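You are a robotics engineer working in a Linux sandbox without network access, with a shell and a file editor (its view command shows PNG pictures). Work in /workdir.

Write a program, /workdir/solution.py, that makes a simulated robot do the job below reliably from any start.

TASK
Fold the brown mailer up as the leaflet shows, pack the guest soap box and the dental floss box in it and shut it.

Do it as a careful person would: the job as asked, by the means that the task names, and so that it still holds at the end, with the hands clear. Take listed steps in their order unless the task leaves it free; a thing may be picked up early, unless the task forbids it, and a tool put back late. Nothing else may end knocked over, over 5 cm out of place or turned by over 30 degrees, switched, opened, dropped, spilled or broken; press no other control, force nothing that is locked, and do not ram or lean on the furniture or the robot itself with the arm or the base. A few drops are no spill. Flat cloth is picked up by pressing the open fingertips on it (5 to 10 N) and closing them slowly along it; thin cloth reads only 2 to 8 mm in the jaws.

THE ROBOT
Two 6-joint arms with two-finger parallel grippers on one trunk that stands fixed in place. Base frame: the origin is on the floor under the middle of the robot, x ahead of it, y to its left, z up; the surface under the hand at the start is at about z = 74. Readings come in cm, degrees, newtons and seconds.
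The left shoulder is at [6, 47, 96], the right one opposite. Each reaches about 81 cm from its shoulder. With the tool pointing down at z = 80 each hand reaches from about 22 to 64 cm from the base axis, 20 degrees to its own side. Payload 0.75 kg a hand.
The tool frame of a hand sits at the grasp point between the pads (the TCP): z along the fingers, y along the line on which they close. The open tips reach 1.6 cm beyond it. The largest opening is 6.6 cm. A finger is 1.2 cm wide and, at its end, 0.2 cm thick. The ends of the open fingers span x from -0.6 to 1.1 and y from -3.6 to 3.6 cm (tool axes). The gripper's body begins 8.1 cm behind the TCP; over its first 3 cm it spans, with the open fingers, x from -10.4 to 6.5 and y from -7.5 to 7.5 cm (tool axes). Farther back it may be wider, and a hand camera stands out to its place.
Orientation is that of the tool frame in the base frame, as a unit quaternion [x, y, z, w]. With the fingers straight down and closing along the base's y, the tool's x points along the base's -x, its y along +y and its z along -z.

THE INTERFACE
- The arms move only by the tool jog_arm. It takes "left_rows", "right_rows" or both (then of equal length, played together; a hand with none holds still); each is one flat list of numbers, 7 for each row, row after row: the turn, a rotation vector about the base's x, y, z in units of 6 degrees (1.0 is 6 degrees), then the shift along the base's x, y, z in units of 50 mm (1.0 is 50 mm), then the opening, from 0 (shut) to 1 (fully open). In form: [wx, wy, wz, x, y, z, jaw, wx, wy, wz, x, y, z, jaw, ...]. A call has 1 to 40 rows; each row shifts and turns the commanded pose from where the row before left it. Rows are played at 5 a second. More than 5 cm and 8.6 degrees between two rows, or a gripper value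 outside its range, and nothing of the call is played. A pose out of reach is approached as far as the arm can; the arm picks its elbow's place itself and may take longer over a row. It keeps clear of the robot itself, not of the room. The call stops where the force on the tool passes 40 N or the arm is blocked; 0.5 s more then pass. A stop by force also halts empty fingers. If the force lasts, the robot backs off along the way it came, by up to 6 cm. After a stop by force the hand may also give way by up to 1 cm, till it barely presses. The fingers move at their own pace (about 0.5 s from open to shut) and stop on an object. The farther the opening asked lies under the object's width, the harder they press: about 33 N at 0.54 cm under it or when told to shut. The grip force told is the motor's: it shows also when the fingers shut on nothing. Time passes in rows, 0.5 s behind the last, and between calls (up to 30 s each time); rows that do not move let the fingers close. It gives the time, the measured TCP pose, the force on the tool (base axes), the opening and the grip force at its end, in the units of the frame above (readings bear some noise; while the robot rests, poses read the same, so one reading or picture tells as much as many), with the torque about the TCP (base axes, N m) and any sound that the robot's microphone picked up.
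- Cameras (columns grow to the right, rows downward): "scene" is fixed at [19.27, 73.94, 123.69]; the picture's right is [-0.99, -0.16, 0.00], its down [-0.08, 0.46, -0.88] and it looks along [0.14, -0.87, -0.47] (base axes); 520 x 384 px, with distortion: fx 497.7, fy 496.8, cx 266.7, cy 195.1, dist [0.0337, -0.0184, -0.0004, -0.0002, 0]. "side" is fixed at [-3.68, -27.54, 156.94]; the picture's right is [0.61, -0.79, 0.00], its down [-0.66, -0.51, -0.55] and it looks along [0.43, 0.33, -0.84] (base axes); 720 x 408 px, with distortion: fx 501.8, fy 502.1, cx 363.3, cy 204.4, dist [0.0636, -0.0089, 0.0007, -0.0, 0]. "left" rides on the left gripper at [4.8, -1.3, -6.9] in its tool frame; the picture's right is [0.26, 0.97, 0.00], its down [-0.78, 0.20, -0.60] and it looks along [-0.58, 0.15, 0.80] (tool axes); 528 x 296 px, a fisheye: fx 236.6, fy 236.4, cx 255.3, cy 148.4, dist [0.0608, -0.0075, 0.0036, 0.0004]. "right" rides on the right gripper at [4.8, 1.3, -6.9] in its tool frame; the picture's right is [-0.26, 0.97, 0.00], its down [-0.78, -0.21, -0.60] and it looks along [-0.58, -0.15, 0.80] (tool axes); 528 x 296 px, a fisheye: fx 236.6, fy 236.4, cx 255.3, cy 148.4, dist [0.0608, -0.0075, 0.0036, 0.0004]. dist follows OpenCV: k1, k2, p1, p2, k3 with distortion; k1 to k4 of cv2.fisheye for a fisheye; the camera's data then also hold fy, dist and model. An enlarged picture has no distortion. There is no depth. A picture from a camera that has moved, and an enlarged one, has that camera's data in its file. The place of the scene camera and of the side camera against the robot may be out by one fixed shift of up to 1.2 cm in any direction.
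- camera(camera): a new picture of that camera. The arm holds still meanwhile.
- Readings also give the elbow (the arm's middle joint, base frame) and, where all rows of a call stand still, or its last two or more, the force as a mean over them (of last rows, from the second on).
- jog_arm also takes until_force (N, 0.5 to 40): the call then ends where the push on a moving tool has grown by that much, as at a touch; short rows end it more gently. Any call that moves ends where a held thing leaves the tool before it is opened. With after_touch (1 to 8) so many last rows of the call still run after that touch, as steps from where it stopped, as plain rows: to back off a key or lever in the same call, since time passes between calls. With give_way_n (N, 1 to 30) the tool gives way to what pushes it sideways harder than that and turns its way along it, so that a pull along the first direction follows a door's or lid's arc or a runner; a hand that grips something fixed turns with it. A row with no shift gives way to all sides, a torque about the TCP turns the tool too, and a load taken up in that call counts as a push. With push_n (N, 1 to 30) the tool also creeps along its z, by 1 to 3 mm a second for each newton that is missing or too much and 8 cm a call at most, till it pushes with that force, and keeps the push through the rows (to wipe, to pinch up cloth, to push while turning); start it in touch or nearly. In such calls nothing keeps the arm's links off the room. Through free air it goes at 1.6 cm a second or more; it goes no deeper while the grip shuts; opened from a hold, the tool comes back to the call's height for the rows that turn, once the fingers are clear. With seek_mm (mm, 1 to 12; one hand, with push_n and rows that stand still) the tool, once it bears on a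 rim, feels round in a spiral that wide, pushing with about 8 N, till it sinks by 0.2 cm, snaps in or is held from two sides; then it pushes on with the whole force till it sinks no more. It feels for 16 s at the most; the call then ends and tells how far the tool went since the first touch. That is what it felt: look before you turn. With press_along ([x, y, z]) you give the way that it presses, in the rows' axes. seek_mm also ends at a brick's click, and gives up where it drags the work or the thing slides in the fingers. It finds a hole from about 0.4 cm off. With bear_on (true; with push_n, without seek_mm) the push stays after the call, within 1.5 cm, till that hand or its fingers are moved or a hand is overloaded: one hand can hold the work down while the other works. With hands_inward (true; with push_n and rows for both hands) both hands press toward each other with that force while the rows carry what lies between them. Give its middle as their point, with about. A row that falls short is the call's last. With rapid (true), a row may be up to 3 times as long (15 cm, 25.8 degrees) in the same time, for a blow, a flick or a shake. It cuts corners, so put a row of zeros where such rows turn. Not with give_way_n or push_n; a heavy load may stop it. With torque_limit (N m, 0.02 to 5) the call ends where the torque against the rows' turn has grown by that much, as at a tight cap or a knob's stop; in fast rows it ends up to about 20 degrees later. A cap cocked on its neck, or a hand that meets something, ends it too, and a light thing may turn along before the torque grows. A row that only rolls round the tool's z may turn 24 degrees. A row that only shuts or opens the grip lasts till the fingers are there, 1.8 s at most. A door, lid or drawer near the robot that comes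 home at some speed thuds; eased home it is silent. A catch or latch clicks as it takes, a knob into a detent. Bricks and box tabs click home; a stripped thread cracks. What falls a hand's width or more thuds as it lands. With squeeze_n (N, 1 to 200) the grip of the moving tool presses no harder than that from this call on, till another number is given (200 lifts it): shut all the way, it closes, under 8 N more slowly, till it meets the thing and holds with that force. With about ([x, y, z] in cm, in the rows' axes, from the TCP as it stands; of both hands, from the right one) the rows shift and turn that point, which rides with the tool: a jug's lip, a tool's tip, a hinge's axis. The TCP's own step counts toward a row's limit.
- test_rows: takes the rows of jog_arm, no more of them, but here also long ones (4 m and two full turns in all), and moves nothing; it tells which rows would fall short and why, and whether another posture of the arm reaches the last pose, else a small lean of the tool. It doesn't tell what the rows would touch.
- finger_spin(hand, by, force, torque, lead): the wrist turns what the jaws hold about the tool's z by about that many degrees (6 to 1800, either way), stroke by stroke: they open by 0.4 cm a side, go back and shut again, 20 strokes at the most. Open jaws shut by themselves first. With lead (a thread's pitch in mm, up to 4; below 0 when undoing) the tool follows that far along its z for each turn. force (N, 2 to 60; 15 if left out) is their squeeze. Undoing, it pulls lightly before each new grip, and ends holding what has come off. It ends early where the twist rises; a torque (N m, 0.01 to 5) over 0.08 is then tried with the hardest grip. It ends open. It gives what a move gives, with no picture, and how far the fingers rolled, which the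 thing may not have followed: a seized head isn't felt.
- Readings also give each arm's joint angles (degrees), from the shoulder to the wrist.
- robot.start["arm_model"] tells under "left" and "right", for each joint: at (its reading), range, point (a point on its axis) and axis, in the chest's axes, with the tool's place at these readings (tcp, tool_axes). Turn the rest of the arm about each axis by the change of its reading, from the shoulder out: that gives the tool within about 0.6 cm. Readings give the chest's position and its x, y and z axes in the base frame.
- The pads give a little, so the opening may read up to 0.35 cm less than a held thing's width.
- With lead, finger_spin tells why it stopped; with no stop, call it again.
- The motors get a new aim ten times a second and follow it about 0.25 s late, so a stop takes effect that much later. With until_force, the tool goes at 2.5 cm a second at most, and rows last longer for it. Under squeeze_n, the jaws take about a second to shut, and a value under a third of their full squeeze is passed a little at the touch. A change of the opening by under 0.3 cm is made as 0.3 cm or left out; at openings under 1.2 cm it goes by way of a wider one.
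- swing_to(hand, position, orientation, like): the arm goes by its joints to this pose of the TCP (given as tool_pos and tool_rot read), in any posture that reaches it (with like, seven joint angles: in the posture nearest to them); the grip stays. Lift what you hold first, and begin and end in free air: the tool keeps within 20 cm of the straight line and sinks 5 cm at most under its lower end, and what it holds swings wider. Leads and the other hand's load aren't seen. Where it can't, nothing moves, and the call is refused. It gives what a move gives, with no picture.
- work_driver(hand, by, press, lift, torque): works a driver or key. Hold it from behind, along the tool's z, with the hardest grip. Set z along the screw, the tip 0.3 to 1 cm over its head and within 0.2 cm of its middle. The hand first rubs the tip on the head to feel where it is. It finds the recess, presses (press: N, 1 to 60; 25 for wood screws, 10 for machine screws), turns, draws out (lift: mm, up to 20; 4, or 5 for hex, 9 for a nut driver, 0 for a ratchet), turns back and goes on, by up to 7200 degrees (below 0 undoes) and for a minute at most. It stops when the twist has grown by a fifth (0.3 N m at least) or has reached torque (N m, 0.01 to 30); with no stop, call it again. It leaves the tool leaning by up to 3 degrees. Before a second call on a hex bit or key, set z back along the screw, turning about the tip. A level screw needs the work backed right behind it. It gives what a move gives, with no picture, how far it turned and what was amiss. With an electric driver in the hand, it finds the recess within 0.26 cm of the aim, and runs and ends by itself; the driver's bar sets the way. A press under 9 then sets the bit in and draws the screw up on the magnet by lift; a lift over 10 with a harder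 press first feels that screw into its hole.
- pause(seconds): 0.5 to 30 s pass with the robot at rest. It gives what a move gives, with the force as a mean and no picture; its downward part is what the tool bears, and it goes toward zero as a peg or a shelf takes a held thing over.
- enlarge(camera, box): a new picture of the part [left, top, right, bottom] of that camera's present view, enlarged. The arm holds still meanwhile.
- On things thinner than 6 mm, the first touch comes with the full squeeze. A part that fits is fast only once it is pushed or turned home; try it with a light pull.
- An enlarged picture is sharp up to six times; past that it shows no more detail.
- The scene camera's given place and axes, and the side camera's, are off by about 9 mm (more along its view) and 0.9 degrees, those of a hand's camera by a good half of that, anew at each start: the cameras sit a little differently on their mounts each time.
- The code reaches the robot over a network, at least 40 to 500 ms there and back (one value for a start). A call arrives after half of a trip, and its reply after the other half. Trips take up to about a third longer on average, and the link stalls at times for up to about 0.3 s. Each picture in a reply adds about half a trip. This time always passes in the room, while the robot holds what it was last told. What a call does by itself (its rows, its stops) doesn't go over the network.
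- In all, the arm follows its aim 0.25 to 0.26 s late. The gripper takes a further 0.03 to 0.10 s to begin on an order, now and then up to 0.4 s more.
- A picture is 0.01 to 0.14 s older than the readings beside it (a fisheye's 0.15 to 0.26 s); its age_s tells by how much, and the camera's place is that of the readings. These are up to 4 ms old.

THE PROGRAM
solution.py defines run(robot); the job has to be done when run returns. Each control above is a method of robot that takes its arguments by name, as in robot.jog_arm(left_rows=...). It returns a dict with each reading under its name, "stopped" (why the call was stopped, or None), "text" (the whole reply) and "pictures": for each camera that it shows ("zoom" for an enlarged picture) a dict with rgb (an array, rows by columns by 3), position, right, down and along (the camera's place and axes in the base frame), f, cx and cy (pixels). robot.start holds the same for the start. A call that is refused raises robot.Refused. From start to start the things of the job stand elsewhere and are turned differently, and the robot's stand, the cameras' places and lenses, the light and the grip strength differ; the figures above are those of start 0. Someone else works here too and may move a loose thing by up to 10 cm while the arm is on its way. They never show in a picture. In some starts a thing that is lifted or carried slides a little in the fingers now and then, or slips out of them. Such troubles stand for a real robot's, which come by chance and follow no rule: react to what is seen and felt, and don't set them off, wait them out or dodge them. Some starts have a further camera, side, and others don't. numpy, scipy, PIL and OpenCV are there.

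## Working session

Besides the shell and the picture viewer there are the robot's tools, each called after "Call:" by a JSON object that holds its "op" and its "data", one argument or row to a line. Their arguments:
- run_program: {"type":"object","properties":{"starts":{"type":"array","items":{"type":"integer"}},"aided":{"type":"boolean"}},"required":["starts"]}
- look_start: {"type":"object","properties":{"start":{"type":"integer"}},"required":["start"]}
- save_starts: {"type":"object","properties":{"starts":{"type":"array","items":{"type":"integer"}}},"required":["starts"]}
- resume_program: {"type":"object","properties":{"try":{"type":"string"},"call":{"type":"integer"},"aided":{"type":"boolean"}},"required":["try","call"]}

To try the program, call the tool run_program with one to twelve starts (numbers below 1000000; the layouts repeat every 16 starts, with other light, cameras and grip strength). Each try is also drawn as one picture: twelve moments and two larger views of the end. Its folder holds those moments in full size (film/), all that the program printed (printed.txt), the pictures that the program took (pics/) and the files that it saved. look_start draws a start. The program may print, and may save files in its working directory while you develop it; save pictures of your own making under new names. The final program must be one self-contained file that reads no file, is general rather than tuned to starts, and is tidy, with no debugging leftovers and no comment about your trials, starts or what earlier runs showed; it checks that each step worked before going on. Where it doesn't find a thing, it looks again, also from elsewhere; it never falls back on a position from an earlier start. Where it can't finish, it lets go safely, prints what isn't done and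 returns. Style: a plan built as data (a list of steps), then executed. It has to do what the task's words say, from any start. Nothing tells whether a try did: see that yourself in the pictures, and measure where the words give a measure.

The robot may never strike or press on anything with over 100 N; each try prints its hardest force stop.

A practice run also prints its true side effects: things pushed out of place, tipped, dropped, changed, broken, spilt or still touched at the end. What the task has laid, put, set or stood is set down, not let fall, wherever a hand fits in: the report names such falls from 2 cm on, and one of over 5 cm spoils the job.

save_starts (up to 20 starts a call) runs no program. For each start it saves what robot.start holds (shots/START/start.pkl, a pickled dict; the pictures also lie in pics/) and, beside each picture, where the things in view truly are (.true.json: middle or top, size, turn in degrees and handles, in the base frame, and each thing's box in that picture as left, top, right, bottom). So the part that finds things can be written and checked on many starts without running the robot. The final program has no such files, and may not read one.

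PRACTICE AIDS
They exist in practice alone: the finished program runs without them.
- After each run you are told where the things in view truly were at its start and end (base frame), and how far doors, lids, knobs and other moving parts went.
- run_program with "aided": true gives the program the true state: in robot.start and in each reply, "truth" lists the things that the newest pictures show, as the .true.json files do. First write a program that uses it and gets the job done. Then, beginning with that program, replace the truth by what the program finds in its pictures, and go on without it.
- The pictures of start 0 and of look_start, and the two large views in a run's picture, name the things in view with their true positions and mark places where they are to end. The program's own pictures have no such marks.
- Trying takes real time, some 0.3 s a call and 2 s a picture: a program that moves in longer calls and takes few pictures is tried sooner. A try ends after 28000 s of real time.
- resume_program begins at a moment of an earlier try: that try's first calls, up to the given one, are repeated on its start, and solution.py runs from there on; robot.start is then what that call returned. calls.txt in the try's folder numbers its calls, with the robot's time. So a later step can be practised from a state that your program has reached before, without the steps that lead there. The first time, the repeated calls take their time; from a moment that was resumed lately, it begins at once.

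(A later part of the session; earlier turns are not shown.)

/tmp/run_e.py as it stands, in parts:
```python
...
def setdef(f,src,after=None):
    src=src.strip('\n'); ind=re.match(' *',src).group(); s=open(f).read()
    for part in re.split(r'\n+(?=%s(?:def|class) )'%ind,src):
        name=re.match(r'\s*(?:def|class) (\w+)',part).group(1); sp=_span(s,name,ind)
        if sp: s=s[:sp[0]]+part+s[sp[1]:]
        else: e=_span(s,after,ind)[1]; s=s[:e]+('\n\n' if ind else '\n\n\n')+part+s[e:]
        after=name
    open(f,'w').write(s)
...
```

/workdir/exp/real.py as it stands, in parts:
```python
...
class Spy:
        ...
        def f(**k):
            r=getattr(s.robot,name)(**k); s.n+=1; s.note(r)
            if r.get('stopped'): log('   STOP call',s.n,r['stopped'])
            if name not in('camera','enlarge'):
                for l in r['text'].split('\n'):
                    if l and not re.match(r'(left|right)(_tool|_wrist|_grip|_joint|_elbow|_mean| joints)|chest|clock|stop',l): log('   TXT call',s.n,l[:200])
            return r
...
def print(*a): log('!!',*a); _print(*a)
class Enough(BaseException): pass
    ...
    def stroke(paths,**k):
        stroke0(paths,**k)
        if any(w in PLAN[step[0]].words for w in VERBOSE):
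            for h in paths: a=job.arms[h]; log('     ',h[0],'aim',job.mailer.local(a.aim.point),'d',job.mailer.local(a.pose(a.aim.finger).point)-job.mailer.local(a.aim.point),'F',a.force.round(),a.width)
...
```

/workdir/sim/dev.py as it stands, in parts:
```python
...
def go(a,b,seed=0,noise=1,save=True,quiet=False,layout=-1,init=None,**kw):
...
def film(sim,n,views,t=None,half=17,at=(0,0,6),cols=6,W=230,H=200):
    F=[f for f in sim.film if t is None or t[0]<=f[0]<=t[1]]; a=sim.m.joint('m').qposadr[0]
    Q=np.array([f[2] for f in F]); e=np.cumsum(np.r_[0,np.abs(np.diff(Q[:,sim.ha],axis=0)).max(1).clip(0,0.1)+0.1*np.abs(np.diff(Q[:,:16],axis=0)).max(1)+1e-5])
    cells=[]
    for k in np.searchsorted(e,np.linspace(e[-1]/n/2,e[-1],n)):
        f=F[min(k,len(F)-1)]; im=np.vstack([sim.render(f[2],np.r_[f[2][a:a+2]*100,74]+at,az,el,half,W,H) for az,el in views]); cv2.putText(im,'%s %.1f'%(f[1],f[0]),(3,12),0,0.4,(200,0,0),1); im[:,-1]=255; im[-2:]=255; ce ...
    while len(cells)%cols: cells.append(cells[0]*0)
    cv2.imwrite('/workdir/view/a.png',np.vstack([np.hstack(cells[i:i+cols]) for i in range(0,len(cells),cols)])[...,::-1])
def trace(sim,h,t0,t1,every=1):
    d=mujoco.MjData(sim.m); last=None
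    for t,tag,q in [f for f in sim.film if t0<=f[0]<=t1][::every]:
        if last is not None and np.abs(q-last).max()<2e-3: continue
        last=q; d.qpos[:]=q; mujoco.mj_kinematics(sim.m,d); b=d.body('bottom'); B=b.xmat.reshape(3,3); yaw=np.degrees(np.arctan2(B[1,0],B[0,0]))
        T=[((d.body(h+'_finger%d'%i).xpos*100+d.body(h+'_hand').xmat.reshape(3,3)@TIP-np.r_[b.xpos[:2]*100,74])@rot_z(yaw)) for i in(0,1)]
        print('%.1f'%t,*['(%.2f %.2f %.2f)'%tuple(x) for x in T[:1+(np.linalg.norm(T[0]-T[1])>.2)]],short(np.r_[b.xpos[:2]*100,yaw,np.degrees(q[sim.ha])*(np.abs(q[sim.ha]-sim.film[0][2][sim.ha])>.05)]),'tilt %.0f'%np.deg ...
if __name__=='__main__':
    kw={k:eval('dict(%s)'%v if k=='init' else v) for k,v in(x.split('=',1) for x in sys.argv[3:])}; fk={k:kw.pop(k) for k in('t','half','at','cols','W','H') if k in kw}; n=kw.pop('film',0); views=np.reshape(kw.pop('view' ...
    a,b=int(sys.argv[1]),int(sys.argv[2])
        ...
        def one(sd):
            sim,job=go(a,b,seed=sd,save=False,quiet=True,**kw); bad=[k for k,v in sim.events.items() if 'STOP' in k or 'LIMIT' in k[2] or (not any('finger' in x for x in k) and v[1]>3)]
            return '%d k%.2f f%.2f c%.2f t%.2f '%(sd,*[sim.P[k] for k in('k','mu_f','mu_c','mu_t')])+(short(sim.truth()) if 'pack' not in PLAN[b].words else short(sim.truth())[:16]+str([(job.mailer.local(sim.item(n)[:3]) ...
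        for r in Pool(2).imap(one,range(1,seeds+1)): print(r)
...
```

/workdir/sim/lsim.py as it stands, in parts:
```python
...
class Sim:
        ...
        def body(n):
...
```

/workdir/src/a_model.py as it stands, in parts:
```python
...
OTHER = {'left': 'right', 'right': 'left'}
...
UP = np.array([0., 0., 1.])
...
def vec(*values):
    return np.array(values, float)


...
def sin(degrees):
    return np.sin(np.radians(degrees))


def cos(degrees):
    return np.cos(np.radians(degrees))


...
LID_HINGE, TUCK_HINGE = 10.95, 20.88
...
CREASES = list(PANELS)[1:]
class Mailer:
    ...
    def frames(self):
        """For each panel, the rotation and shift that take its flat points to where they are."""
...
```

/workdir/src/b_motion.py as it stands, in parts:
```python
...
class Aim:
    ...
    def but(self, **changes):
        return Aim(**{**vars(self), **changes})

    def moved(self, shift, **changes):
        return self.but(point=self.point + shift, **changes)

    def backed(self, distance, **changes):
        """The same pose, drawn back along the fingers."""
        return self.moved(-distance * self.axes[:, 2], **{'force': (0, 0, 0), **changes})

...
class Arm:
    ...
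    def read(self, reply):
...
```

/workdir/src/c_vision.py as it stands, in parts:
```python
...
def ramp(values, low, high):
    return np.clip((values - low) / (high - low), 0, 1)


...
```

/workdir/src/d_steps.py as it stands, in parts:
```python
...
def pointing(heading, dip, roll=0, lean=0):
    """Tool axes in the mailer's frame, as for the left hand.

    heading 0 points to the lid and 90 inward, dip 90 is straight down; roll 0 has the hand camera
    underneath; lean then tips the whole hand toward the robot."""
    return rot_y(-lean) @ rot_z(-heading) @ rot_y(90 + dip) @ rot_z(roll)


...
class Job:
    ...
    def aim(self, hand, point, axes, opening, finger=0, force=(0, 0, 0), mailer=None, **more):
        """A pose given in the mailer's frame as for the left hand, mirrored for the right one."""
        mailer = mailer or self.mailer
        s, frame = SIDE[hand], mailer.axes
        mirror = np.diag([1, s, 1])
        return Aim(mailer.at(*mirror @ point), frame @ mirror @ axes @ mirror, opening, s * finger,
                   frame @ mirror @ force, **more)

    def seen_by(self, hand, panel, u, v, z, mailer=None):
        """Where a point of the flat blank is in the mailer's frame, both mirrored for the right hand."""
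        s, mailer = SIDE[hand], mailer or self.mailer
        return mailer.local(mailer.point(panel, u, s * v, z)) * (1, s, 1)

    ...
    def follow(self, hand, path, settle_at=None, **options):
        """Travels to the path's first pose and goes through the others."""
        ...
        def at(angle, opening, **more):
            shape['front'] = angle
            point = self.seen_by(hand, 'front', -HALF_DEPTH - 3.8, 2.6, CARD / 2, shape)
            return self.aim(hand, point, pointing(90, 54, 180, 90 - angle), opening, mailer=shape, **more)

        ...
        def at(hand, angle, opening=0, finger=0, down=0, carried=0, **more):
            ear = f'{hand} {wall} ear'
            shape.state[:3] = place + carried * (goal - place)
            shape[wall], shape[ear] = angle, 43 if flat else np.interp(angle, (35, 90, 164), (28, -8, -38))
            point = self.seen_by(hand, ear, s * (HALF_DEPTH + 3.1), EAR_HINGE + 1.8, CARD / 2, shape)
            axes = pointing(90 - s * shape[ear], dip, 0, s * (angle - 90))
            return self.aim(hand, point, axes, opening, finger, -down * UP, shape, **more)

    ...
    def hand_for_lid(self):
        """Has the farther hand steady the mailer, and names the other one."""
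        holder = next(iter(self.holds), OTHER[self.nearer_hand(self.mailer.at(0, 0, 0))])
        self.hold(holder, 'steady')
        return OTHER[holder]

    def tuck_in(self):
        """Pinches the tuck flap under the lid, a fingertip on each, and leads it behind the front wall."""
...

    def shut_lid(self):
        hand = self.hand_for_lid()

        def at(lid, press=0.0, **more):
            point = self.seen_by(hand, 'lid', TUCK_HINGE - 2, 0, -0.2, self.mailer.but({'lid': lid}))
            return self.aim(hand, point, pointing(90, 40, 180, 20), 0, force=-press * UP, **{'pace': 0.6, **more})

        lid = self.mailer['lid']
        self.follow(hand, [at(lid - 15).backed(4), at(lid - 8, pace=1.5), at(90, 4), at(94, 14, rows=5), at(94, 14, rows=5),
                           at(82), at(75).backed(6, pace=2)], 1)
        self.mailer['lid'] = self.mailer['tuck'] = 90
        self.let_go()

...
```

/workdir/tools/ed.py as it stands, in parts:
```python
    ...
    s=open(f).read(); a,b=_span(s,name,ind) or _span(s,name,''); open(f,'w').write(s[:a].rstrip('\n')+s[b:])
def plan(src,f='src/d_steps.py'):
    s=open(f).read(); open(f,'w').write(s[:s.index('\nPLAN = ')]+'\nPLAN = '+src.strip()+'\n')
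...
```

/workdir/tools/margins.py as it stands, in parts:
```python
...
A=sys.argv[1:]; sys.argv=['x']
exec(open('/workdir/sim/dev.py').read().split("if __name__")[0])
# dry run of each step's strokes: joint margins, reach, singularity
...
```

```bash
cd /workdir && export OMP_NUM_THREADS=1 && tools/e <<'EOF'
sub(D,"5 * part, rows=2)","3.5 * part, rows=2)")
sub(D,"[at(22, 112, 5, rows=2)] + [at(angle, 112, 1.5) for angle in (32, 44, 56)], 1)","[at(22, 112, 3.5, rows=2)] + [at(angle, 112, 1) for angle in (32, 44, 56, 64, 72)], 1)")
sub(D,'''        free = at(72, 60, 1, rows=5)
        self.arms.stroke({hand: [at(64, 112, 1.5), at(72, 112, 1.5), free, at(85, 40, 1)]})
''','''        self.arms.stroke({hand: [at(72, 60, 0.5, rows=5), at(84, 40).but(force=-4 * UP)]})
''')
EOF
I="init=back=88,front=88,be=90,fe=90,o=(90,90),t=(90,90),i=(90,90),x=41,w=93"
S="s/lbe.*ri=[0-9]*//"
python3 sim/dev.py 29 29 "$I,tuck=58,lid=8" seeds=8 mu_f=1.5 noise=1.6 | sed "$S"; echo;  python3 sim/dev.py 29 29 "$I,tuck=58,lid=15" seeds=8 | sed "$S"; echo; python3 sim/dev.py 29 29 "$I,tuck=60,lid=46" seeds=8 mu_f=1.5| sed "$S"; echo;  python3 sim/dev.py 29 30 "$I,tuck=50,lid=22" seeds=8 mu_f=1.5| sed "$S"
```

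```text
FAILED 29 Bumped('stopped in row 1 (left hand): the force on the tool passed its limit')
1 k1.51 f1.50 c0.60 t0.54 M 43.9 -1.5 2 | front=84 back=91 lid=86 tuck=92  
2 k1.36 f1.50 c0.83 t0.35 M 42.8 0.5 -1 | front=85 back=91 lid=85 tuck=93  
3 k1.25 f1.50 c0.83 t0.46 M 40.1 -0.5 4 | front=85 back=91 lid=90 tuck=89  
4 k1.77 f1.50 c0.89 t0.35 M 40.6 0.4 -5 | front=88 back=90 lid=6 tuck=60  29/STOP/stopped in row 1 (left
5 k1.68 f1.50 c0.73 t0.39 M 39.6 -0.4 -0 | front=84 back=86 lid=71 tuck=93  
6 k1.52 f1.50 c0.68 t0.41 M 42.4 0.8 1 | front=85 back=91 lid=91 tuck=88  
7 k1.58 f1.50 c0.82 t0.38 M 39.8 -0.6 -1 | front=85 back=85 lid=79 tuck=91  
8 k1.40 f1.50 c0.66 t0.50 M 40.5 -2.9 2 | front=85 back=91 lid=90 tuck=89  

1 k1.51 f1.09 c0.60 t0.54 M 42.9 -1.0 2 | front=85 back=91 lid=87 tuck=91  
2 k1.36 f0.89 c0.83 t0.35 M 42.3 0.4 -2 | front=85 back=91 lid=86 tuck=92  
3 k1.25 f0.87 c0.83 t0.46 M 40.6 -0.3 4 | front=85 back=91 lid=87 tuck=91  
4 k1.77 f0.95 c0.89 t0.35 M 41.4 0.3 -7 | front=85 back=91 lid=87 tuck=91  
5 k1.68 f1.04 c0.73 t0.39 M 40.8 -0.2 4 | front=85 back=91 lid=85 tuck=93  
6 k1.52 f0.90 c0.68 t0.41 M 42.4 0.5 -2 | front=85 back=91 lid=85 tuck=93  
7 k1.58 f1.07 c0.82 t0.38 M 40.9 -0.4 4 | front=85 back=87 lid=81 tuck=92  
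8 k1.40 f1.10 c0.66 t0.50 M 40.9 -1.8 3 | front=85 back=91 lid=89 tuck=90  

1 k1.51 f1.50 c0.60 t0.54 M 43.0 -1.1 2 | front=91 back=91 lid=45 tuck=59  
2 k1.36 f1.50 c0.83 t0.35 M 42.5 0.5 -3 | front=91 back=91 lid=49 tuck=62  
3 k1.25 f1.50 c0.83 t0.46 M 41.2 -0.2 7 | front=90 back=91 lid=46 tuck=60  
4 k1.77 f1.50 c0.89 t0.35 M 41.8 0.3 -9 | front=89 back=91 lid=48 tuck=60  
5 k1.68 f1.50 c0.73 t0.39 M 41.0 -0.2 5 | front=89 back=91 lid=46 tuck=61  
6 k1.52 f1.50 c0.68 t0.41 M 42.6 0.6 -4 | front=91 back=91 lid=49 tuck=60  
7 k1.58 f1.50 c0.82 t0.38 M 41.2 -0.5 7 | front=90 back=91 lid=47 tuck=60  
8 k1.40 f1.50 c0.66 t0.50 M 41.5 -1.8 7 | front=90 back=91 lid=48 tuck=59  

1 k1.51 f1.50 c0.60 t0.54 M 42.9 -1.0 3 | front=89 back=91 lid=57 tuck=10  
2 k1.36 f1.50 c0.83 t0.35 M 42.1 0.3 -3 | front=87 back=91 lid=61 tuck=-13  
3 k1.25 f1.50 c0.83 t0.46 M 40.2 -0.1 6 | front=87 back=91 lid=59 tuck=-5  
4 k1.77 f1.50 c0.89 t0.35 M 41.2 0.3 -7 | front=87 back=91 lid=57  
5 k1.68 f1.50 c0.73 t0.39 M 41.0 -0.0 7 | front=85 back=91 lid=59 tuck=-3  
6 k1.52 f1.50 c0.68 t0.41 M 42.7 0.5 -5 | front=91 back=91 lid=53 tuck=39  
7 k1.58 f1.50 c0.82 t0.38 M 41.0 -0.3 6 | front=88 back=91 lid=58  
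8 k1.40 f1.50 c0.66 t0.50 M 40.9 -1.6 4 | front=85 back=91 lid=91 tuck=88  
```

```bash
cd /workdir && export OMP_NUM_THREADS=1; I="init=back=88,front=88,be=90,fe=90,o=(90,90),t=(90,90),i=(90,90),x=41,w=93"
python3 sim/dev.py 29 29 "$I,tuck=50,lid=22" seed=4 mu_f=1.5 tr=1,21,31,2 | cut -c1-200 | tail -25;  python3 sim/dev.py 29 29 "$I,tuck=58,lid=8" seed=4 noise=1.6 mu_f=1.5 | cut -c1-300; for r in 061_start1 056_start1 054*; do grep -h "wings\|tuck" runs/$r/log.txt | cut -c1-200 | head -8; echo; done
```

```text
29 tuck the flap in t=36 M 41.6 0.3 -9 | front=88 back=91 lid=45 tuck=52 lbe=91 lfe=90 lw=93 lo=90 lt=90 li=90 rbe=90 rfe=90 rw=94 ro=90 rt=91 ri=90
     max  lid=85 tuck=95 |     R outer/Rf 3N@12; R top/Rf 18N@12; Lf/lid 6N@26; Lf/tuck 8N@27
21.2 (1.32 9.51 18.73) (6.04 8.59 15.75) M 40.8 0.3 -3 |  
21.6 (2.55 8.81 19.44) (6.42 8.43 15.32) M 40.8 0.3 -3 |  
22.0 (3.20 8.50 19.65) (6.47 8.43 15.02) M 40.8 0.3 -3 |  
22.8 (2.79 7.39 19.05) (6.03 7.35 14.42) M 40.8 0.3 -3 |  
23.2 (1.56 5.23 18.37) (4.83 5.15 13.75) M 40.8 0.3 -3 |  
23.6 (1.02 4.45 18.09) (4.27 4.39 13.46) M 40.8 0.3 -3 |  
24.4 (1.12 4.33 18.68) (4.37 4.31 14.05) M 40.8 0.3 -3 |  
25.2 (1.03 4.50 18.41) (4.36 4.46 13.82) M 40.8 0.3 -3 |  
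26.0 (0.36 4.63 17.64) (3.98 4.63 13.29) M 40.8 0.3 -3 |  
26.4 (-1.42 4.61 17.13) (2.81 4.54 13.37) M 40.8 0.3 -3 |  
26.8 (-2.02 4.54 16.49) (2.52 4.46 13.12) M 40.8 0.3 -3 | lid=24 
27.2 (-1.50 4.46 15.75) (2.75 4.35 12.59) M 40.8 0.3 -3 | lid=25 tuck=60 
27.6 (-0.90 4.44 15.29) (3.19 4.44 12.66) M 41.0 0.3 -4 | lid=24 tuck=76 
28.0 (-0.67 4.43 14.97) (3.21 4.48 13.04) M 41.1 0.3 -5 | back=85 lid=27 tuck=82 
28.4 (-0.58 4.44 14.32) (3.01 4.58 13.00) M 41.3 0.3 -7 | back=85 lid=29 tuck=94 
28.8 (-0.92 4.40 13.98) (2.67 4.66 12.92) M 41.6 0.2 -9 | back=85 lid=32 tuck=94 
29.2 (-1.51 4.37 13.54) (2.16 4.67 12.72) M 41.7 0.2 -9 | back=85 lid=36 tuck=93 
29.6 (-2.97 4.34 12.59) (0.71 4.78 12.40) M 42.0 0.1 -11 | back=85 lid=46 tuck=82 
30.0 (-3.96 4.31 11.46) (-0.30 4.85 11.75) M 42.2 0.1 -12 | back=85 lid=54 tuck=77 
30.4 (-4.62 4.26 10.22) (-1.03 4.80 11.01) M 42.3 0.1 -13 | back=85 lid=62 tuck=76 
30.8 (-5.17 4.22 8.95) (-1.74 4.76 10.26) M 42.3 0.1 -13 | back=85 lid=69 tuck=74 
FAILED 29 Bumped('stopped in row 1 (left hand): the force on the tool passed its limit')
29 tuck the flap in t=24 M 40.6 0.4 -5 | front=88 back=90 lid=6 tuck=60 lbe=91 lfe=90 lw=93 lo=90 lt=90 li=90 rbe=90 rfe=90 rw=95 ro=90 rt=91 ri=90
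     max   |     R outer/Rf 3N@13; R top/Rf 19N@13; STOP/stopped in row 1 (L hand): th 40N@23
#25 [26] bend tuck flap t760 c407 M 40.7 -0.6 1.5 | front=89 back=89 tuck=58 lbe=89 lfe=89 lo=89 lt=89 li=89 rbe=89 rfe=89 ro=89 rt=89 ri=89 
   wait c414 M 40.6 -0.5 1.0 | front=89 back=89 tuck=153 lbe=90 lfe=90 lo=90 lt=94 li=85 rbe=89 rfe=89 ro=90 rt=80 ri=99 
#26 [27] square tuck flap t784 c419 M 40.9 -0.7 1.9 | tuck=87 
#27 [28] bend wings t816 c436 M 41.3 -0.6 2.3 | tuck=92 lw=47 rw=48 
   wait c443 M 41.8 -3.5 9.0 | tuck=89 lw=162 rw=158 
#28 [29] square wings t840 c448 M 41.9 -3.4 3.6 | lw=98 rw=98 
#31 [31] shut lid t929 c505 M 40.5 0.6 3.8 | lid=61 tuck=103 UNDONE
#32 [31] shut lid t968 c533 M 40.5 0.7 3.7 | lid=68 tuck=112 UNDONE

#25 [24] fold tuck flap t764 c404 M 40.8 0.3 0.8 | tuck=75 lw=4 
#26 [25] bend wings t796 c418 M 41.1 -0.2 1.7 | lbe=93 lw=49 rbe=93 rw=50 rt=94 ri=94 
#27 [26] square wings t820 c429 M 42.1 -0.5 2.5 | front=93 back=92 lbe=85 lw=96 rbe=84 rw=98 

19 ('bend_wings',) t=579 call 335
   look c340 M 40.6 0.2 1.0 | front=89 back=90 tuck=72 lbe=89 lfe=89 lo=90 lt=94 li=85 rbe=89 rfe=89 ro=90 rt=89 ri=90 
20 ('press_wings',) t=606 call 348
   wait c388 M 42.8 0.4 -4.0 | lid=53 tuck=113 
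   wait c392 M 42.8 0.4 -5.0 | lid=67 tuck=105 
   wait c395 M 42.8 0.4 -5.0 | lid=84 tuck=95 
   wait c398 M 42.8 0.4 -5.0 | lid=91 tuck=88 
```

```bash
cd /workdir && export OMP_NUM_THREADS=1 && tools/e <<'EOF'
setdef(D,'''    def tuck_in(self):
        """Pinches the tuck flap under the lid, a fingertip on each, and leads it behind the front wall."""
        hand = self.hand_for_lid()

        def at(lid, tuck, push=0.0, above=0.0, behind=0.1, back=89, **more):
            shape = self.mailer.but({'lid': lid, 'back': back})
            down = vec(-cos(back + lid), 0, -sin(back + lid))
            point = self.seen_by(hand, 'lid', TUCK_HINGE - 3 + above, 4.5, -behind, shape)
            return self.aim(hand, point, pointing(90, 33, 180, back + lid + tuck / 2 - 180), 6 * cos(tuck / 2) + 0.45, -1,
                            push * down, **{'pace': 0.7, **more})

        lid, tuck = self.mailer['lid'], self.mailer['tuck']
        tipped = max(lid + 13, 25)
        reach = at(lid, tuck, above=0.8, behind=1.2, pace=1.5)
        path = [reach.backed(5), reach, at(tipped, tuck, above=0.8)]
        path += [at(tipped + part * (22 - tipped), tuck + part * (112 - tuck), 3.5 * part, rows=2) for part in np.linspace(0, 1, 5)]
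        path += [path[-1]] + [at(angle, 112, 1, back=85) for angle in (36, 46, 56, 64, 72)]
        self.follow(hand, path, 1)
        self.arms.stroke({hand: [at(72, 60, 0.5, back=85, rows=5), at(82, 40).but(force=-4 * UP)]})
        self.arms.stroke({hand: [at(70, 40), at(65, 40).backed(7, pace=2)]})
        self.mailer['lid'], self.mailer['tuck'] = 83, 93
''')
EOF
I="init=back=88,front=88,be=90,fe=90,o=(90,90),t=(90,90),i=(90,90),x=41,w=93"
S="s/lbe.*ri=[0-9]*//"
python3 - <<'EOF'
import re
s=open('/workdir/sim/dev.py').read()
if 'maxT' not in s:
    s=s.replace("return '%d k%.2f","return ('maxT %d '%max(np.degrees(f[2][sim.ha][CREASES.index('tuck')]) for f in sim.film) if b>=29 else '')+'%d k%.2f")
    open('/workdir/sim/dev.py','w').write(s)
EOF
python3 sim/dev.py 29 29 "$I,tuck=58,lid=1" seeds=8 mu_f=1.5 noise=1.6 | sed "$S"; echo; python3 sim/dev.py 29 29 "$I,tuck=60,lid=46" seeds=6 mu_f=1.5| sed "$S"; echo;  python3 sim/dev.py 29 29 "$I,tuck=50,lid=22" seeds=6 mu_f=1.5| sed "$S"
```

```text
FAILED 29 Bumped('stopped in row 1 (left hand): the force on the tool passed its limit')
maxT 122 1 k1.51 f1.50 c0.60 t0.54 M 43.9 -1.5 2 | front=84 back=91 lid=65 tuck=99  
maxT 117 2 k1.36 f1.50 c0.83 t0.35 M 43.0 0.5 -2 | front=85 back=91 lid=81 tuck=95  
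maxT 121 3 k1.25 f1.50 c0.83 t0.46 M 40.1 -0.5 4 | front=85 back=91 lid=83 tuck=94  
maxT 60 4 k1.77 f1.50 c0.89 t0.35 M 40.6 0.4 -5 | front=88 back=90 tuck=60  29/left/LIMIT9 29/STOP/stopped in row 1 (left
maxT 124 5 k1.68 f1.50 c0.73 t0.39 M 39.9 -0.3 3 | front=85 back=91 lid=83 tuck=94  
maxT 126 6 k1.52 f1.50 c0.68 t0.41 M 42.7 0.7 -1 | front=85 back=91 lid=84 tuck=93  
maxT 122 7 k1.58 f1.50 c0.82 t0.38 M 39.7 -0.8 -1 | front=85 back=91 lid=79 tuck=96  
maxT 125 8 k1.40 f1.50 c0.66 t0.50 M 40.3 -3.0 1 | front=85 back=91 lid=85 tuck=93  

maxT 92 1 k1.51 f1.50 c0.60 t0.54 M 43.2 -1.0 3 | front=91 back=91 lid=49 tuck=59  
maxT 89 2 k1.36 f1.50 c0.83 t0.35 M 42.5 0.4 -3 | front=90 back=91 lid=49 tuck=62  
maxT 97 3 k1.25 f1.50 c0.83 t0.46 M 41.2 -0.2 7 | front=90 back=91 lid=49 tuck=61  
maxT 86 4 k1.77 f1.50 c0.89 t0.35 M 41.6 0.3 -8 | front=89 back=91 lid=48 tuck=61  
maxT 92 5 k1.68 f1.50 c0.73 t0.39 M 41.0 -0.2 6 | front=88 back=91 lid=46 tuck=61  
maxT 90 6 k1.52 f1.50 c0.68 t0.41 M 42.7 0.6 -4 | front=91 back=91 lid=49 tuck=60  

maxT 102 1 k1.51 f1.50 c0.60 t0.54 M 43.4 -1.0 4 | front=91 back=91 lid=43 tuck=51  
maxT 97 2 k1.36 f1.50 c0.83 t0.35 M 42.7 0.4 -4 | front=89 back=91 lid=45 tuck=53  
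maxT 105 3 k1.25 f1.50 c0.83 t0.46 M 41.1 -0.2 6 | front=88 back=91 lid=42 tuck=53  
maxT 95 4 k1.77 f1.50 c0.89 t0.35 M 41.7 0.3 -9 | front=88 back=91 lid=44 tuck=52  
maxT 98 5 k1.68 f1.50 c0.73 t0.39 M 41.2 -0.1 6 | front=88 back=91 lid=41 tuck=51  
maxT 100 6 k1.52 f1.50 c0.68 t0.41 M 42.9 0.5 -5 | front=91 back=91 lid=47 tuck=54  
```

```bash
cd /workdir && export OMP_NUM_THREADS=1; I="init=back=88,front=88,be=90,fe=90,o=(90,90),t=(90,90),i=(90,90),x=41,w=93"
cat > sim/tk.py <<'EOF'
import sys; sys.argv=['x']+sys.argv[1:]
sys.path.insert(0,'/workdir/sim')
from dev import *
kw={k:eval('dict(%s)'%v if k=='init' else v) for k,v in(x.split('=',1) for x in sys.argv[1:])}
sim,job=go(29,29,save=False,quiet=True,**kw); h=OTHER[next(iter(job.holds))]
d=mujoco.MjData(sim.m); n=0
for t,tag,q in sim.film[::2]:
    d.qpos[:]=q; mujoco.mj_kinematics(sim.m,d); A=np.degrees(q[sim.ha]); g=lambda c:A[CREASES.index(c)]
    P=[d.body(h+'_finger%d'%i).xpos*100+d.body(h+'_hand').xmat.reshape(3,3)@vec(-0.2,0,1.6) for i in(0,1)]; P.sort(key=lambda p:p[0])
    loc=lambda p,b:(p-d.body(b).xpos*100)@d.body(b).xmat.reshape(3,3)
    a,b=loc(P[0],'tuck'),loc(P[1],'lid')
    if abs(b[1])<6 and -b[2]<0.8 and n<22: n+=1; print('%.1f back %.0f L %.0f T %.0f | r_t %.2f gap %.2f | r_l %.2f gap %.2f | open %.2f x %.1f'%(t,g('back'),g('lid'),g('tuck'),a[0]-TUCK_HINGE,-a[2],TUCK_HINGE-b[0],-b[2],np.linalg.norm(P[0]-P[1]),d.body('bottom').xpos[0]*100))
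EOF
python3 sim/tk.py "$I,tuck=50,lid=22" seed=2 mu_f=1.5 | head -14; echo; python3 sim/tk.py "$I,tuck=58,lid=1" seed=2 mu_f=1.5
```

```text
25.6 back 90 L 21 T 53 | r_t 3.51 gap 0.40 | r_l 2.52 gap 0.23 | open 5.82 x 41.7
26.0 back 90 L 28 T 53 | r_t 3.61 gap 0.46 | r_l 2.52 gap -0.00 | open 5.82 x 41.7
26.4 back 91 L 30 T 53 | r_t 3.49 gap 0.18 | r_l 2.77 gap -0.00 | open 5.81 x 41.7
26.8 back 91 L 31 T 61 | r_t 2.90 gap -0.00 | r_l 3.21 gap 0.03 | open 5.44 x 41.7
27.2 back 91 L 29 T 74 | r_t 2.87 gap -0.01 | r_l 3.12 gap 0.02 | open 4.98 x 41.7
27.6 back 86 L 33 T 85 | r_t 2.77 gap -0.01 | r_l 3.01 gap -0.00 | open 4.45 x 41.7
28.0 back 85 L 33 T 98 | r_t 2.66 gap -0.02 | r_l 2.90 gap -0.00 | open 3.88 x 41.7
28.4 back 85 L 35 T 96 | r_t 2.65 gap -0.01 | r_l 2.80 gap -0.00 | open 3.85 x 42.1
28.8 back 85 L 40 T 95 | r_t 2.64 gap -0.01 | r_l 2.75 gap -0.00 | open 3.85 x 42.3
29.2 back 85 L 49 T 88 | r_t 2.64 gap -0.01 | r_l 2.35 gap -0.00 | open 3.83 x 42.7
29.6 back 85 L 59 T 85 | r_t 2.64 gap -0.01 | r_l 2.22 gap 0.00 | open 3.83 x 42.7
30.0 back 85 L 68 T 82 | r_t 2.64 gap -0.01 | r_l 2.02 gap 0.07 | open 3.82 x 42.8
30.4 back 85 L 76 T 78 | r_t 2.64 gap -0.01 | r_l 1.91 gap 0.06 | open 3.82 x 42.8
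30.8 back 85 L 78 T 77 | r_t 2.66 gap -0.02 | r_l 1.69 gap 0.18 | open 3.81 x 43.1

26.4 back 89 L -0 T 61 | r_t 2.71 gap 0.48 | r_l 2.89 gap 0.78 | open 5.62 x 41.7
26.8 back 89 L 4 T 62 | r_t 3.65 gap -0.00 | r_l 2.71 gap -0.00 | open 5.62 x 41.7
27.2 back 91 L 9 T 63 | r_t 3.67 gap -0.00 | r_l 2.74 gap -0.00 | open 5.63 x 41.7
27.6 back 91 L 16 T 64 | r_t 3.68 gap -0.00 | r_l 2.74 gap -0.00 | open 5.63 x 41.6
28.0 back 91 L 16 T 70 | r_t 3.45 gap -0.02 | r_l 2.97 gap 0.00 | open 5.44 x 41.6
28.4 back 91 L 16 T 85 | r_t 3.30 gap -0.01 | r_l 3.31 gap -0.00 | open 5.06 x 41.6
28.8 back 91 L 16 T 96 | r_t 3.29 gap -0.01 | r_l 3.21 gap 0.02 | open 4.60 x 41.6
29.2 back 91 L 16 T 107 | r_t 3.27 gap -0.01 | r_l 3.23 gap 0.00 | open 4.10 x 41.6
29.6 back 91 L 16 T 116 | r_t 3.29 gap -0.01 | r_l 3.28 gap 0.12 | open 3.84 x 41.6
30.0 back 91 L 16 T 117 | r_t 3.31 gap -0.01 | r_l 3.29 gap 0.16 | open 3.84 x 41.6
30.4 back 91 L 26 T 116 | r_t 3.34 gap -0.00 | r_l 3.27 gap 0.11 | open 3.83 x 41.8
30.8 back 89 L 39 T 113 | r_t 3.34 gap -0.01 | r_l 3.21 gap -0.00 | open 3.86 x 42.2
31.2 back 89 L 50 T 112 | r_t 3.33 gap -0.01 | r_l 3.21 gap -0.01 | open 3.89 x 42.3
31.6 back 88 L 59 T 112 | r_t 3.30 gap -0.01 | r_l 3.20 gap -0.01 | open 3.90 x 42.4
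32.0 back 88 L 68 T 111 | r_t 3.26 gap -0.01 | r_l 3.20 gap -0.01 | open 3.91 x 42.4
32.4 back 89 L 68 T 111 | r_t 3.24 gap -0.01 | r_l 3.19 gap -0.01 | open 3.89 x 42.4
32.8 back 89 L 71 T 98 | r_t 3.10 gap 0.00 | r_l 2.91 gap -0.00 | open 4.19 x 42.6
33.2 back 89 L 71 T 97 | r_t 2.84 gap 1.24 | r_l 2.68 gap 0.05 | open 4.91 x 42.6
33.6 back 89 L 71 T 97 | r_t 2.30 gap 2.38 | r_l 2.63 gap 0.08 | open 5.65 x 42.6
34.0 back 88 L 73 T 96 | r_t 2.37 gap 2.69 | r_l 2.63 gap -0.01 | open 5.95 x 42.6
34.4 back 91 L 81 T 95 | r_t 1.56 gap 3.12 | r_l 2.63 gap -0.00 | open 6.11 x 42.6
34.8 back 91 L 81 T 95 | r_t 1.56 gap 3.13 | r_l 2.62 gap -0.00 | open 6.11 x 42.6
```

```bash
cd /workdir && export OMP_NUM_THREADS=1 && grep -n "mu_f\|cone\|impratio" sim/lsim.py | cut -c1-330; tools/e <<'EOF'
setdef(D,'''    def tuck_in(self):
        """Pinches the tuck flap under the lid, a fingertip on each, and leads it behind the front wall."""
        hand = self.hand_for_lid()

        def at(lid, tuck, push=0.0, gap=0.0, back=89, **more):
            point = self.seen_by(hand, 'tuck', TUCK_HINGE + 3.1, 4.5, -0.1, self.mailer.but({'back': back, 'lid': lid, 'tuck': tuck}))
            return self.aim(hand, point, pointing(90, 33, 180, back + lid + tuck / 2 - 180), 6.2 * cos(tuck / 2) + 0.4 + gap, 1,
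                            -push * vec(cos(back + lid), 0, sin(back + lid)), **{'pace': 0.7, **more})

        def atop(lid, press, **more):
            point = self.seen_by(hand, 'lid', TUCK_HINGE - 3.2, 4.5, -0.1, self.mailer.but({'back': 87, 'lid': lid}))
            return self.aim(hand, point, pointing(90, 33, 180, 8), 5.8, -1, -press * UP, **{'pace': 0.7, **more})

        lid, tuck = self.mailer['lid'], self.mailer['tuck']
        tipped = max(lid + 10, 20)
        reach = at(lid, tuck, pace=1.5).moved(self.mailer.frames()['lid'][0] @ (0.9, 0, -1.1))
        path = [reach.backed(5), reach, at(tipped, tuck).moved(0.7 * UP)]
        path += [at(tipped + part * (20 - tipped), tuck + part * (112 - tuck), 4 * part, ramp(part, 0, 0.3), rows=2)
                 for part in np.linspace(0, 1, 5)]
        path += [at(20, 112, 4, rows=4), at(20, 112, 4, rows=2)] + [at(angle, 112, 1, back=85) for angle in (36, 46, 56, 64, 72)]
        self.follow(hand, path, 1)
        self.arms.stroke({hand: [atop(70, 1, rows=5), atop(83, 4)]})
        self.arms.stroke({hand: [atop(70, 0), atop(65, 0).backed(7, pace=2)]})
        self.mailer['lid'], self.mailer['tuck'] = 83, 93
''')
EOF
I="init=back=88,front=88,be=90,fe=90,o=(90,90),t=(90,90),i=(90,90),x=41,w=93"
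python3 sim/tk.py "$I,tuck=50,lid=22" seed=2 mu_f=1.5 | head -17; echo; python3 sim/tk.py "$I,tuck=58,lid=46" seed=2 mu_f=1.5 | head -17
```

```text
14:        P=s.P=dict(k=U(1.2,1.8),mu_f=U(0.8,1.1),mu_c=U(0.55,0.9),mu_t=U(0.33,0.55),set1=U(0.55,0.62),dens=U(0.04,0.06),sag=U(0.175,0.215)); P.update(kw)
30:            fing=''.join(f'<body name="{h}_finger{i}" gravcomp="1">{I(0.05,(0,0,-5))}<joint name="{h}f{i}" type="slide" axis="0 {d} 0" range="-0.001 0.033" damping="150" armature="1"/>{geom(parts[i],col,ct+" condim=%r friction=%r"%("4","%g 0.001"%P["mu_f"]))}</body>' for i,d in((0,1),(1,-1)))
58:        xml=f'''<mujoco><compiler angle="radian"/><option timestep="0.002" integrator="implicitfast" cone="elliptic" impratio="10"><flag multiccd="enable"/></option>
25.6 back 90 L 21 T 53 | r_t 3.15 gap 0.53 | r_l 2.80 gap 0.56 | open 5.95 x 41.7
26.0 back 90 L 24 T 53 | r_t 3.62 gap 0.07 | r_l 2.83 gap 0.00 | open 5.95 x 41.7
26.4 back 90 L 28 T 54 | r_t 3.36 gap 0.01 | r_l 3.16 gap -0.01 | open 5.94 x 41.7
26.8 back 91 L 29 T 62 | r_t 3.07 gap -0.00 | r_l 4.07 gap 0.19 | open 6.39 x 41.7
27.2 back 89 L 28 T 77 | r_t 3.06 gap -0.01 | r_l 4.11 gap 0.43 | open 6.08 x 41.7
27.6 back 85 L 32 T 87 | r_t 3.05 gap -0.01 | r_l 3.90 gap 0.42 | open 5.53 x 41.7
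28.0 back 85 L 33 T 96 | r_t 3.05 gap -0.01 | r_l 3.68 gap 0.24 | open 4.90 x 41.9
28.4 back 85 L 35 T 98 | r_t 3.00 gap -0.01 | r_l 3.40 gap -0.00 | open 4.46 x 42.5
28.8 back 89 L 28 T 107 | r_t 2.90 gap -0.02 | r_l 3.38 gap -0.01 | open 4.00 x 42.5
29.2 back 90 L 28 T 106 | r_t 2.85 gap -0.02 | r_l 3.36 gap -0.01 | open 4.00 x 42.5
29.6 back 90 L 31 T 106 | r_t 2.81 gap -0.02 | r_l 3.35 gap -0.01 | open 3.97 x 42.5
30.0 back 89 L 39 T 102 | r_t 2.80 gap -0.01 | r_l 3.07 gap -0.00 | open 3.93 x 42.5
30.4 back 89 L 46 T 101 | r_t 2.80 gap -0.01 | r_l 2.98 gap -0.00 | open 3.92 x 42.5
30.8 back 89 L 52 T 99 | r_t 2.79 gap -0.01 | r_l 2.86 gap -0.00 | open 3.91 x 42.7
31.2 back 88 L 59 T 97 | r_t 2.79 gap -0.01 | r_l 2.76 gap 0.00 | open 3.93 x 42.7
31.6 back 88 L 67 T 90 | r_t 2.78 gap -0.02 | r_l 2.42 gap -0.00 | open 3.91 x 42.9
32.0 back 87 L 76 T 81 | r_t 2.79 gap -0.01 | r_l 1.98 gap 0.00 | open 3.88 x 43.1

24.8 back 91 L 47 T 61 | r_t 2.95 gap 0.34 | r_l 3.00 gap 0.57 | open 5.74 x 41.6
25.2 back 91 L 51 T 62 | r_t 3.31 gap -0.00 | r_l 3.14 gap 0.11 | open 5.74 x 41.6
25.6 back 91 L 55 T 63 | r_t 3.19 gap 0.01 | r_l 3.53 gap -0.00 | open 5.89 x 41.6
26.0 back 91 L 51 T 67 | r_t 3.15 gap -0.00 | r_l 3.93 gap 0.25 | open 6.20 x 41.6
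26.4 back 87 L 50 T 74 | r_t 3.14 gap -0.00 | r_l 3.95 gap 0.29 | open 6.02 x 41.6
26.8 back 85 L 48 T 78 | r_t 3.13 gap -0.01 | r_l 3.78 gap 0.32 | open 5.77 x 41.7
27.2 back 85 L 45 T 81 | r_t 3.11 gap -0.01 | r_l 3.62 gap 0.15 | open 5.43 x 42.1
27.6 back 85 L 42 T 85 | r_t 3.09 gap -0.01 | r_l 3.49 gap 0.01 | open 5.07 x 42.5
28.0 back 85 L 40 T 91 | r_t 2.87 gap -0.01 | r_l 3.44 gap -0.00 | open 4.67 x 42.6
28.4 back 85 L 39 T 96 | r_t 2.59 gap -0.01 | r_l 3.34 gap -0.00 | open 4.22 x 42.5
28.8 back 86 L 38 T 99 | r_t 2.47 gap -0.01 | r_l 3.24 gap -0.01 | open 3.98 x 42.5
29.2 back 86 L 38 T 98 | r_t 2.43 gap -0.01 | r_l 3.22 gap -0.00 | open 3.97 x 42.5
29.6 back 85 L 46 T 87 | r_t 2.41 gap -0.01 | r_l 2.66 gap -0.00 | open 3.90 x 42.6
30.0 back 85 L 53 T 81 | r_t 2.40 gap -0.01 | r_l 2.32 gap 0.09 | open 3.88 x 42.8
30.4 back 85 L 59 T 78 | r_t 2.39 gap -0.01 | r_l 2.18 gap 0.14 | open 3.88 x 42.9
30.8 back 85 L 64 T 80 | r_t 2.39 gap -0.01 | r_l 2.17 gap 0.21 | open 3.88 x 42.9
31.2 back 85 L 70 T 77 | r_t 2.39 gap -0.01 | r_l 2.00 gap 0.29 | open 3.87 x 42.9
```

```bash
cd /workdir && export OMP_NUM_THREADS=1 && tools/e <<'EOF'
setdef(D,'''    def tuck_in(self):
        """Pinches the tuck flap under the lid, a fingertip on each, and leads it behind the front wall."""
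        hand = self.hand_for_lid()
        G = self.robot.P.get
        V, DIP, P1, P2, R, LO, B1 = G('V', -3.5), G('DIP', 45), G('P1', 4), G('P2', 2.5), G('R', 3.2), G('LO', 20), G('B1', 86)

        def at(lid, tuck, push=0.0, gap=0.0, back=89, **more):
            point = self.seen_by(hand, 'tuck', TUCK_HINGE + R, V, -0.1, self.mailer.but({'back': back, 'lid': lid, 'tuck': tuck}))
            return self.aim(hand, point, pointing(90, DIP, 180, back + lid + tuck / 2 - 180), 2 * R * cos(tuck / 2) + 0.4 + gap, 1,
                            -push * vec(cos(back + lid), 0, sin(back + lid)), **{'pace': 0.7, **more})

        def atop(lid, press, **more):
            point = self.seen_by(hand, 'lid', TUCK_HINGE - 3.2, V, -0.1, self.mailer.but({'back': 87, 'lid': lid}))
            return self.aim(hand, point, pointing(90, DIP, 180, 8), 5.8, -1, -press * UP, **{'pace': 0.7, **more})

        lid, tuck = self.mailer['lid'], self.mailer['tuck']
        tipped = max(lid + 10, LO)
        end = min(tipped, 48)
        reach = at(lid, tuck, pace=1.5).moved(self.mailer.frames()['lid'][0] @ (0.9, 0, -1.1))
        path = [reach.backed(5), reach, at(tipped, tuck).moved(0.7 * UP)]
        path += [at(tipped + part * (end - tipped), tuck + part * (112 - tuck), P1 * part, ramp(part, 0, 0.3), 89 + part * (B1 - 89), rows=2)
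                 for part in np.linspace(0, 1, 5)]
        path += [at(end, 112, P1, 0, B1, rows=4), at(end, 112, P1, 0, B1, rows=2)] + [at(angle, 112, P2, back=85) for angle in np.linspace(end, 72, 6)[1:]]
        self.follow(hand, path, 1)
        self.arms.stroke({hand: [atop(70, 1, rows=5), atop(83, 4)]})
        self.arms.stroke({hand: [atop(70, 0), atop(65, 0).backed(7, pace=2)]})
        self.mailer['lid'], self.mailer['tuck'] = 83, 93
''')
EOF
cat > sim/tks.py <<'EOF'
import sys
sys.path.insert(0,'/workdir/sim')
from dev import *
from multiprocessing import Pool
B=dict(back=88,front=88,be=90,fe=90,o=(90,90),t=(90,90),i=(90,90),x=41,w=93)
def one(a):
    sd,L,T,kw=a
    sim,job=go(29,29,seed=sd,save=False,quiet=True,init=B|dict(lid=L,tuck=T),**({'mu_f':(1.5,1.0)[sd%2]}|kw))
    A=np.degrees([f[2][sim.ha] for f in sim.film]); l,t=A[:,CREASES.index('lid')],A[:,CREASES.index('tuck')]
    k=np.argmax(t)+np.argmax(l[np.argmax(t):]>61); bad=[k for k,v in sim.events.items() if 'STOP' in k or 'LIMIT' in k[2] or (not any('finger' in x for x in k) and v[1]>3)]
    return '%3d/%3d/%2d%s'%(t.max(),t[k],l[-1],'!'+bad[0][2][:6] if bad else '')
N=int(sys.argv[1]); cases=eval(sys.argv[2])
for v in sys.argv[3:] or ['']:
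    for L,T in cases: print(v,'L%d T%d:'%(L,T),'  '.join(Pool(2).map(one,[(sd,L,T,eval('dict(%s)'%v)) for sd in range(1,N+1)])),flush=True)
EOF
python3 sim/tks.py 6 "[(1,58),(22,52),(46,60)]" "" "V=-1,DIP=38" 
```

```text
FAILED 29 Bumped('stopped in row 1 (left hand): the force on the tool passed its limit')
FAILED 29 Bumped('stopped in row 4 (left hand): the force on the tool passed its limit')
FAILED 29 Bumped('stopped in row 4 (right hand): the force on the tool passed its limit')
FAILED 29 Bumped('stopped in row 1 (right hand): the force on the tool passed its limit')
 L1 T58: 122/122/21!LIMIT9  119/118/66!LIMIT9   80/ 80/-6!LIMIT9   77/ 77/-1!LIMIT9   74/ 74/-5!LIMIT9   83/ 83/-8!stoppe
FAILED 29 Bumped('stopped in row 1 (left hand): the force on the tool passed its limit')
FAILED 29 Bumped('stopped in row 1 (right hand): the force on the tool passed its limit')
FAILED 29 Bumped('stopped in row 1 (right hand): the force on the tool passed its limit')
 L22 T52:  52/ 52/21!LIMIT9  110/109/69  111/111/84   51/ 51/23!LIMIT9   49/ 49/23!stoppe  116/114/45
 L46 T60: 107/106/86  110/110/83  111/108/85  105/104/84  109/107/85  112/111/83
FAILED 29 Bumped('stopped in row 1 (left hand): the force on the tool passed its limit')
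FAILED 29 Bumped('stopped in row 1 (right hand): the force on the tool passed its limit')
FAILED 29 Bumped('stopped in row 1 (left hand): the force on the tool passed its limit')
V=-1,DIP=38 L1 T58: 121/120/40!LIMIT9  120/119/70!LIMIT9  123/122/71!LIMIT9   57/ 57/ 2!LIMIT9   55/ 55/ 2!LIMIT9   56/ 56/ 1!stoppe
V=-1,DIP=38 L22 T52: 111/111/72  107/102/88  111/108/85  104/ 94/43  105/100/83  111/110/83
V=-1,DIP=38 L46 T60: 107/107/86  102/ 98/86  109/106/86   98/ 96/50  105/102/86  109/108/85
```

```bash
cd /workdir && export OMP_NUM_THREADS=1 && python3 - <<'EOF'
s=open('src/d_steps.py').read()
a=s.index('    def tuck_in'); b=s.index('    def shut_lid')
t=s[a:b].replace('112','TT').replace("        G = self.robot.P.get\n","        G = self.robot.P.get\n        TT = G('TT', 116)\n").replace("min(tipped, 48)","G('END', 45)")
open('src/d_steps.py','w').write(s[:a]+t+s[b:])
EOF
python3 sim/tks.py 8 "[(36,58),(55,55)]" "" "P1=6,P2=4" "P1=6,P2=4,R=3.5" "P1=6,P2=4,noise=1.7" 
```

```text
 L36 T58: 113/112/83  110/109/86  114/111/88  109/108/81  113/111/79  115/115/83  114/114/83!LIMIT-  114/113/84
 L55 T55: 109/107/87  113/111/86!LIMIT-  113/110/86  108/106/87  105/103/85  113/112/83  105/103/84!LIMIT-  114/114/87
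P1=6,P2=4 L36 T58: 115/114/83  112/111/86  116/114/88  110/108/82  114/112/80  117/117/68  116/114/81!LIMIT-  117/117/70
P1=6,P2=4 L55 T55: 112/110/87  114/112/86!LIMIT-  116/113/86  105/103/87  108/106/86  115/114/83  108/105/85!LIMIT-  116/116/87
P1=6,P2=4,R=3.5 L36 T58: 114/113/69  111/110/85  117/113/86  110/109/82  111/110/81  115/115/69  115/114/80!LIMIT-  117/117/70
P1=6,P2=4,R=3.5 L55 T55: 111/110/87  112/109/86  113/110/87  108/104/88  104/100/86  114/111/85  107/104/85  114/113/86
P1=6,P2=4,noise=1.7 L36 T58: 117/117/71  115/115/85!LIMIT-  115/113/81  108/107/82  110/107/82  117/116/42  118/116/82!LIMIT-  121/121/69
P1=6,P2=4,noise=1.7 L55 T55: 108/108/88  114/114/87!LIMIT-  115/111/86  106/104/83  101/ 95/86  114/114/84  113/110/79!LIMIT-  112/109/86
```

```bash
cd /workdir && export OMP_NUM_THREADS=1; I="init=back=88,front=88,be=90,fe=90,o=(90,90),t=(90,90),i=(90,90),x=41,w=93"; grep -n "LIMIT" sim/lsim.py | cut -c1-420
python3 sim/dev.py 29 29 "$I,lid=36,tuck=58" seed=6 mu_f=1.5 P1=6 P2=4 tr=1,27,39,2 | cut -c1-200 | tail -32;  python3 sim/dev.py 29 29 "$I,lid=36,tuck=58" seed=7 mu_f=1.0 | cut -c1-300
```

```text
118:        if short>0.05 or np.abs(q-qc).max()>0.5: e=s.events.setdefault((s.tag,h,'LIMIT%d'%(np.abs(q-qc).argmax() if short<=0.05 else 9)),[s.d.time,0]); e[1]=max(e[1],short,np.abs(q-qc).max())
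135:                if abs(q1[h][4])<9.5: s.events[(s.tag,h,'LIMIT-singular')]=[s.d.time,abs(q1[h][4])]
29 tuck the flap in t=36 M 42.1 0.5 -0 | front=85 back=88 lid=69 tuck=96 lbe=90 lfe=90 lw=92 lo=90 lt=90 li=90 rbe=90 rfe=90 rw=94 ro=90 rt=91 ri=90
     max  tuck=118 |     R outer/Rf 3N@13; R top/Rf 18N@13; Lf/lid 23N@26; Lf/tuck 6N@27
27.2 (-4.93 -3.68 11.87) (1.28 -3.71 10.79) M 41.9 0.5 1 | lid=46 tuck=72 
27.6 (-4.26 -3.68 11.31) (1.55 -3.69 10.92) M 41.9 0.5 1 | lid=47 tuck=86 
28.0 (-3.48 -3.69 10.83) (1.68 -3.70 10.99) M 41.9 0.5 1 | back=85 lid=49 tuck=98 
28.4 (-2.75 -3.70 10.42) (1.79 -3.68 10.99) M 42.0 0.5 0 | back=85 lid=49 tuck=112 
28.8 (-2.62 -3.71 10.44) (1.45 -3.69 11.06) M 42.0 0.5 0 | back=85 lid=48 tuck=114 
29.2 (-2.36 -3.70 10.59) (1.48 -3.67 11.18) M 42.0 0.5 0 | back=85 lid=46 tuck=118 
29.6 (-2.38 -3.70 10.54) (1.45 -3.66 11.16) M 42.0 0.5 0 | back=85 lid=46 tuck=117 
30.0 (-2.87 -3.68 9.69) (0.87 -3.64 10.71) M 42.0 0.5 0 | lid=52 tuck=117 
30.4 (-3.10 -3.68 8.88) (0.51 -3.64 10.25) M 42.0 0.5 0 | back=85 lid=58 tuck=117 
30.8 (-3.30 -3.68 8.19) (0.14 -3.63 9.88) M 42.0 0.5 0 | back=85 lid=63 tuck=117 
31.2 (-3.45 -3.68 7.45) (-0.16 -3.64 9.43) M 42.0 0.5 0 | back=85 lid=67 tuck=117 
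31.6 (-3.52 -3.71 6.94) (-0.34 -3.63 9.10) M 42.0 0.5 0 | back=85 lid=70 tuck=117 
32.0 (-3.52 -3.72 6.95) (-0.33 -3.63 9.11) M 42.0 0.5 0 | back=85 lid=70 tuck=117 
32.4 (-4.57 -3.73 6.70) (-0.45 -3.68 8.83) M 42.1 0.5 -0 | back=85 lid=73 tuck=99 
32.8 (-5.44 -3.74 7.54) (-0.29 -3.66 9.16) M 42.1 0.5 -0 | lid=71 tuck=98 
33.2 (-6.42 -3.80 8.25) (-0.68 -3.70 9.09) M 42.1 0.5 -0 | front=85 lid=70 tuck=95 
33.6 (-6.14 -3.87 8.12) (-0.42 -3.71 8.99) M 42.1 0.5 -0 | front=85 back=85 lid=73 tuck=91 
34.0 (-6.09 -3.89 8.05) (-0.36 -3.75 8.96) M 42.1 0.5 -0 | front=84 back=84 lid=73 tuck=91 
34.4 (-6.08 -3.91 8.03) (-0.33 -3.77 8.95) M 42.1 0.5 -0 | front=84 back=84 lid=73 tuck=91 
34.8 (-6.16 -3.90 8.13) (-0.41 -3.76 8.98) M 42.1 0.5 -0 | front=84 back=85 lid=72 tuck=92 
35.2 (-6.80 -3.09 9.37) (-1.06 -3.09 10.17) M 42.1 0.5 -0 | front=84 lid=69 tuck=95 
35.6 (-6.98 -0.49 11.94) (-1.23 -0.44 12.70) M 42.1 0.5 -0 | front=84 lid=69 tuck=96 
36.0 (-6.94 1.15 13.58) (-1.19 1.24 14.30) M 42.1 0.5 -0 | front=85 lid=69 tuck=96 
29 tuck the flap in t=35 M 41.3 -0.4 6 | front=85 back=86 lid=83 tuck=91 lbe=90 lfe=90 lw=93 lo=90 lt=91 li=90 rbe=90 rfe=90 rw=93 ro=90 rt=90 ri=90
     max  tuck=115 |     L outer/Lf 3N@13; L top/Lf 17N@13; Rf/tuck 7N@24; lid/Rf 9N@27; R/LIMIT-singular 9N@29; front/Rf 2N@30
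```

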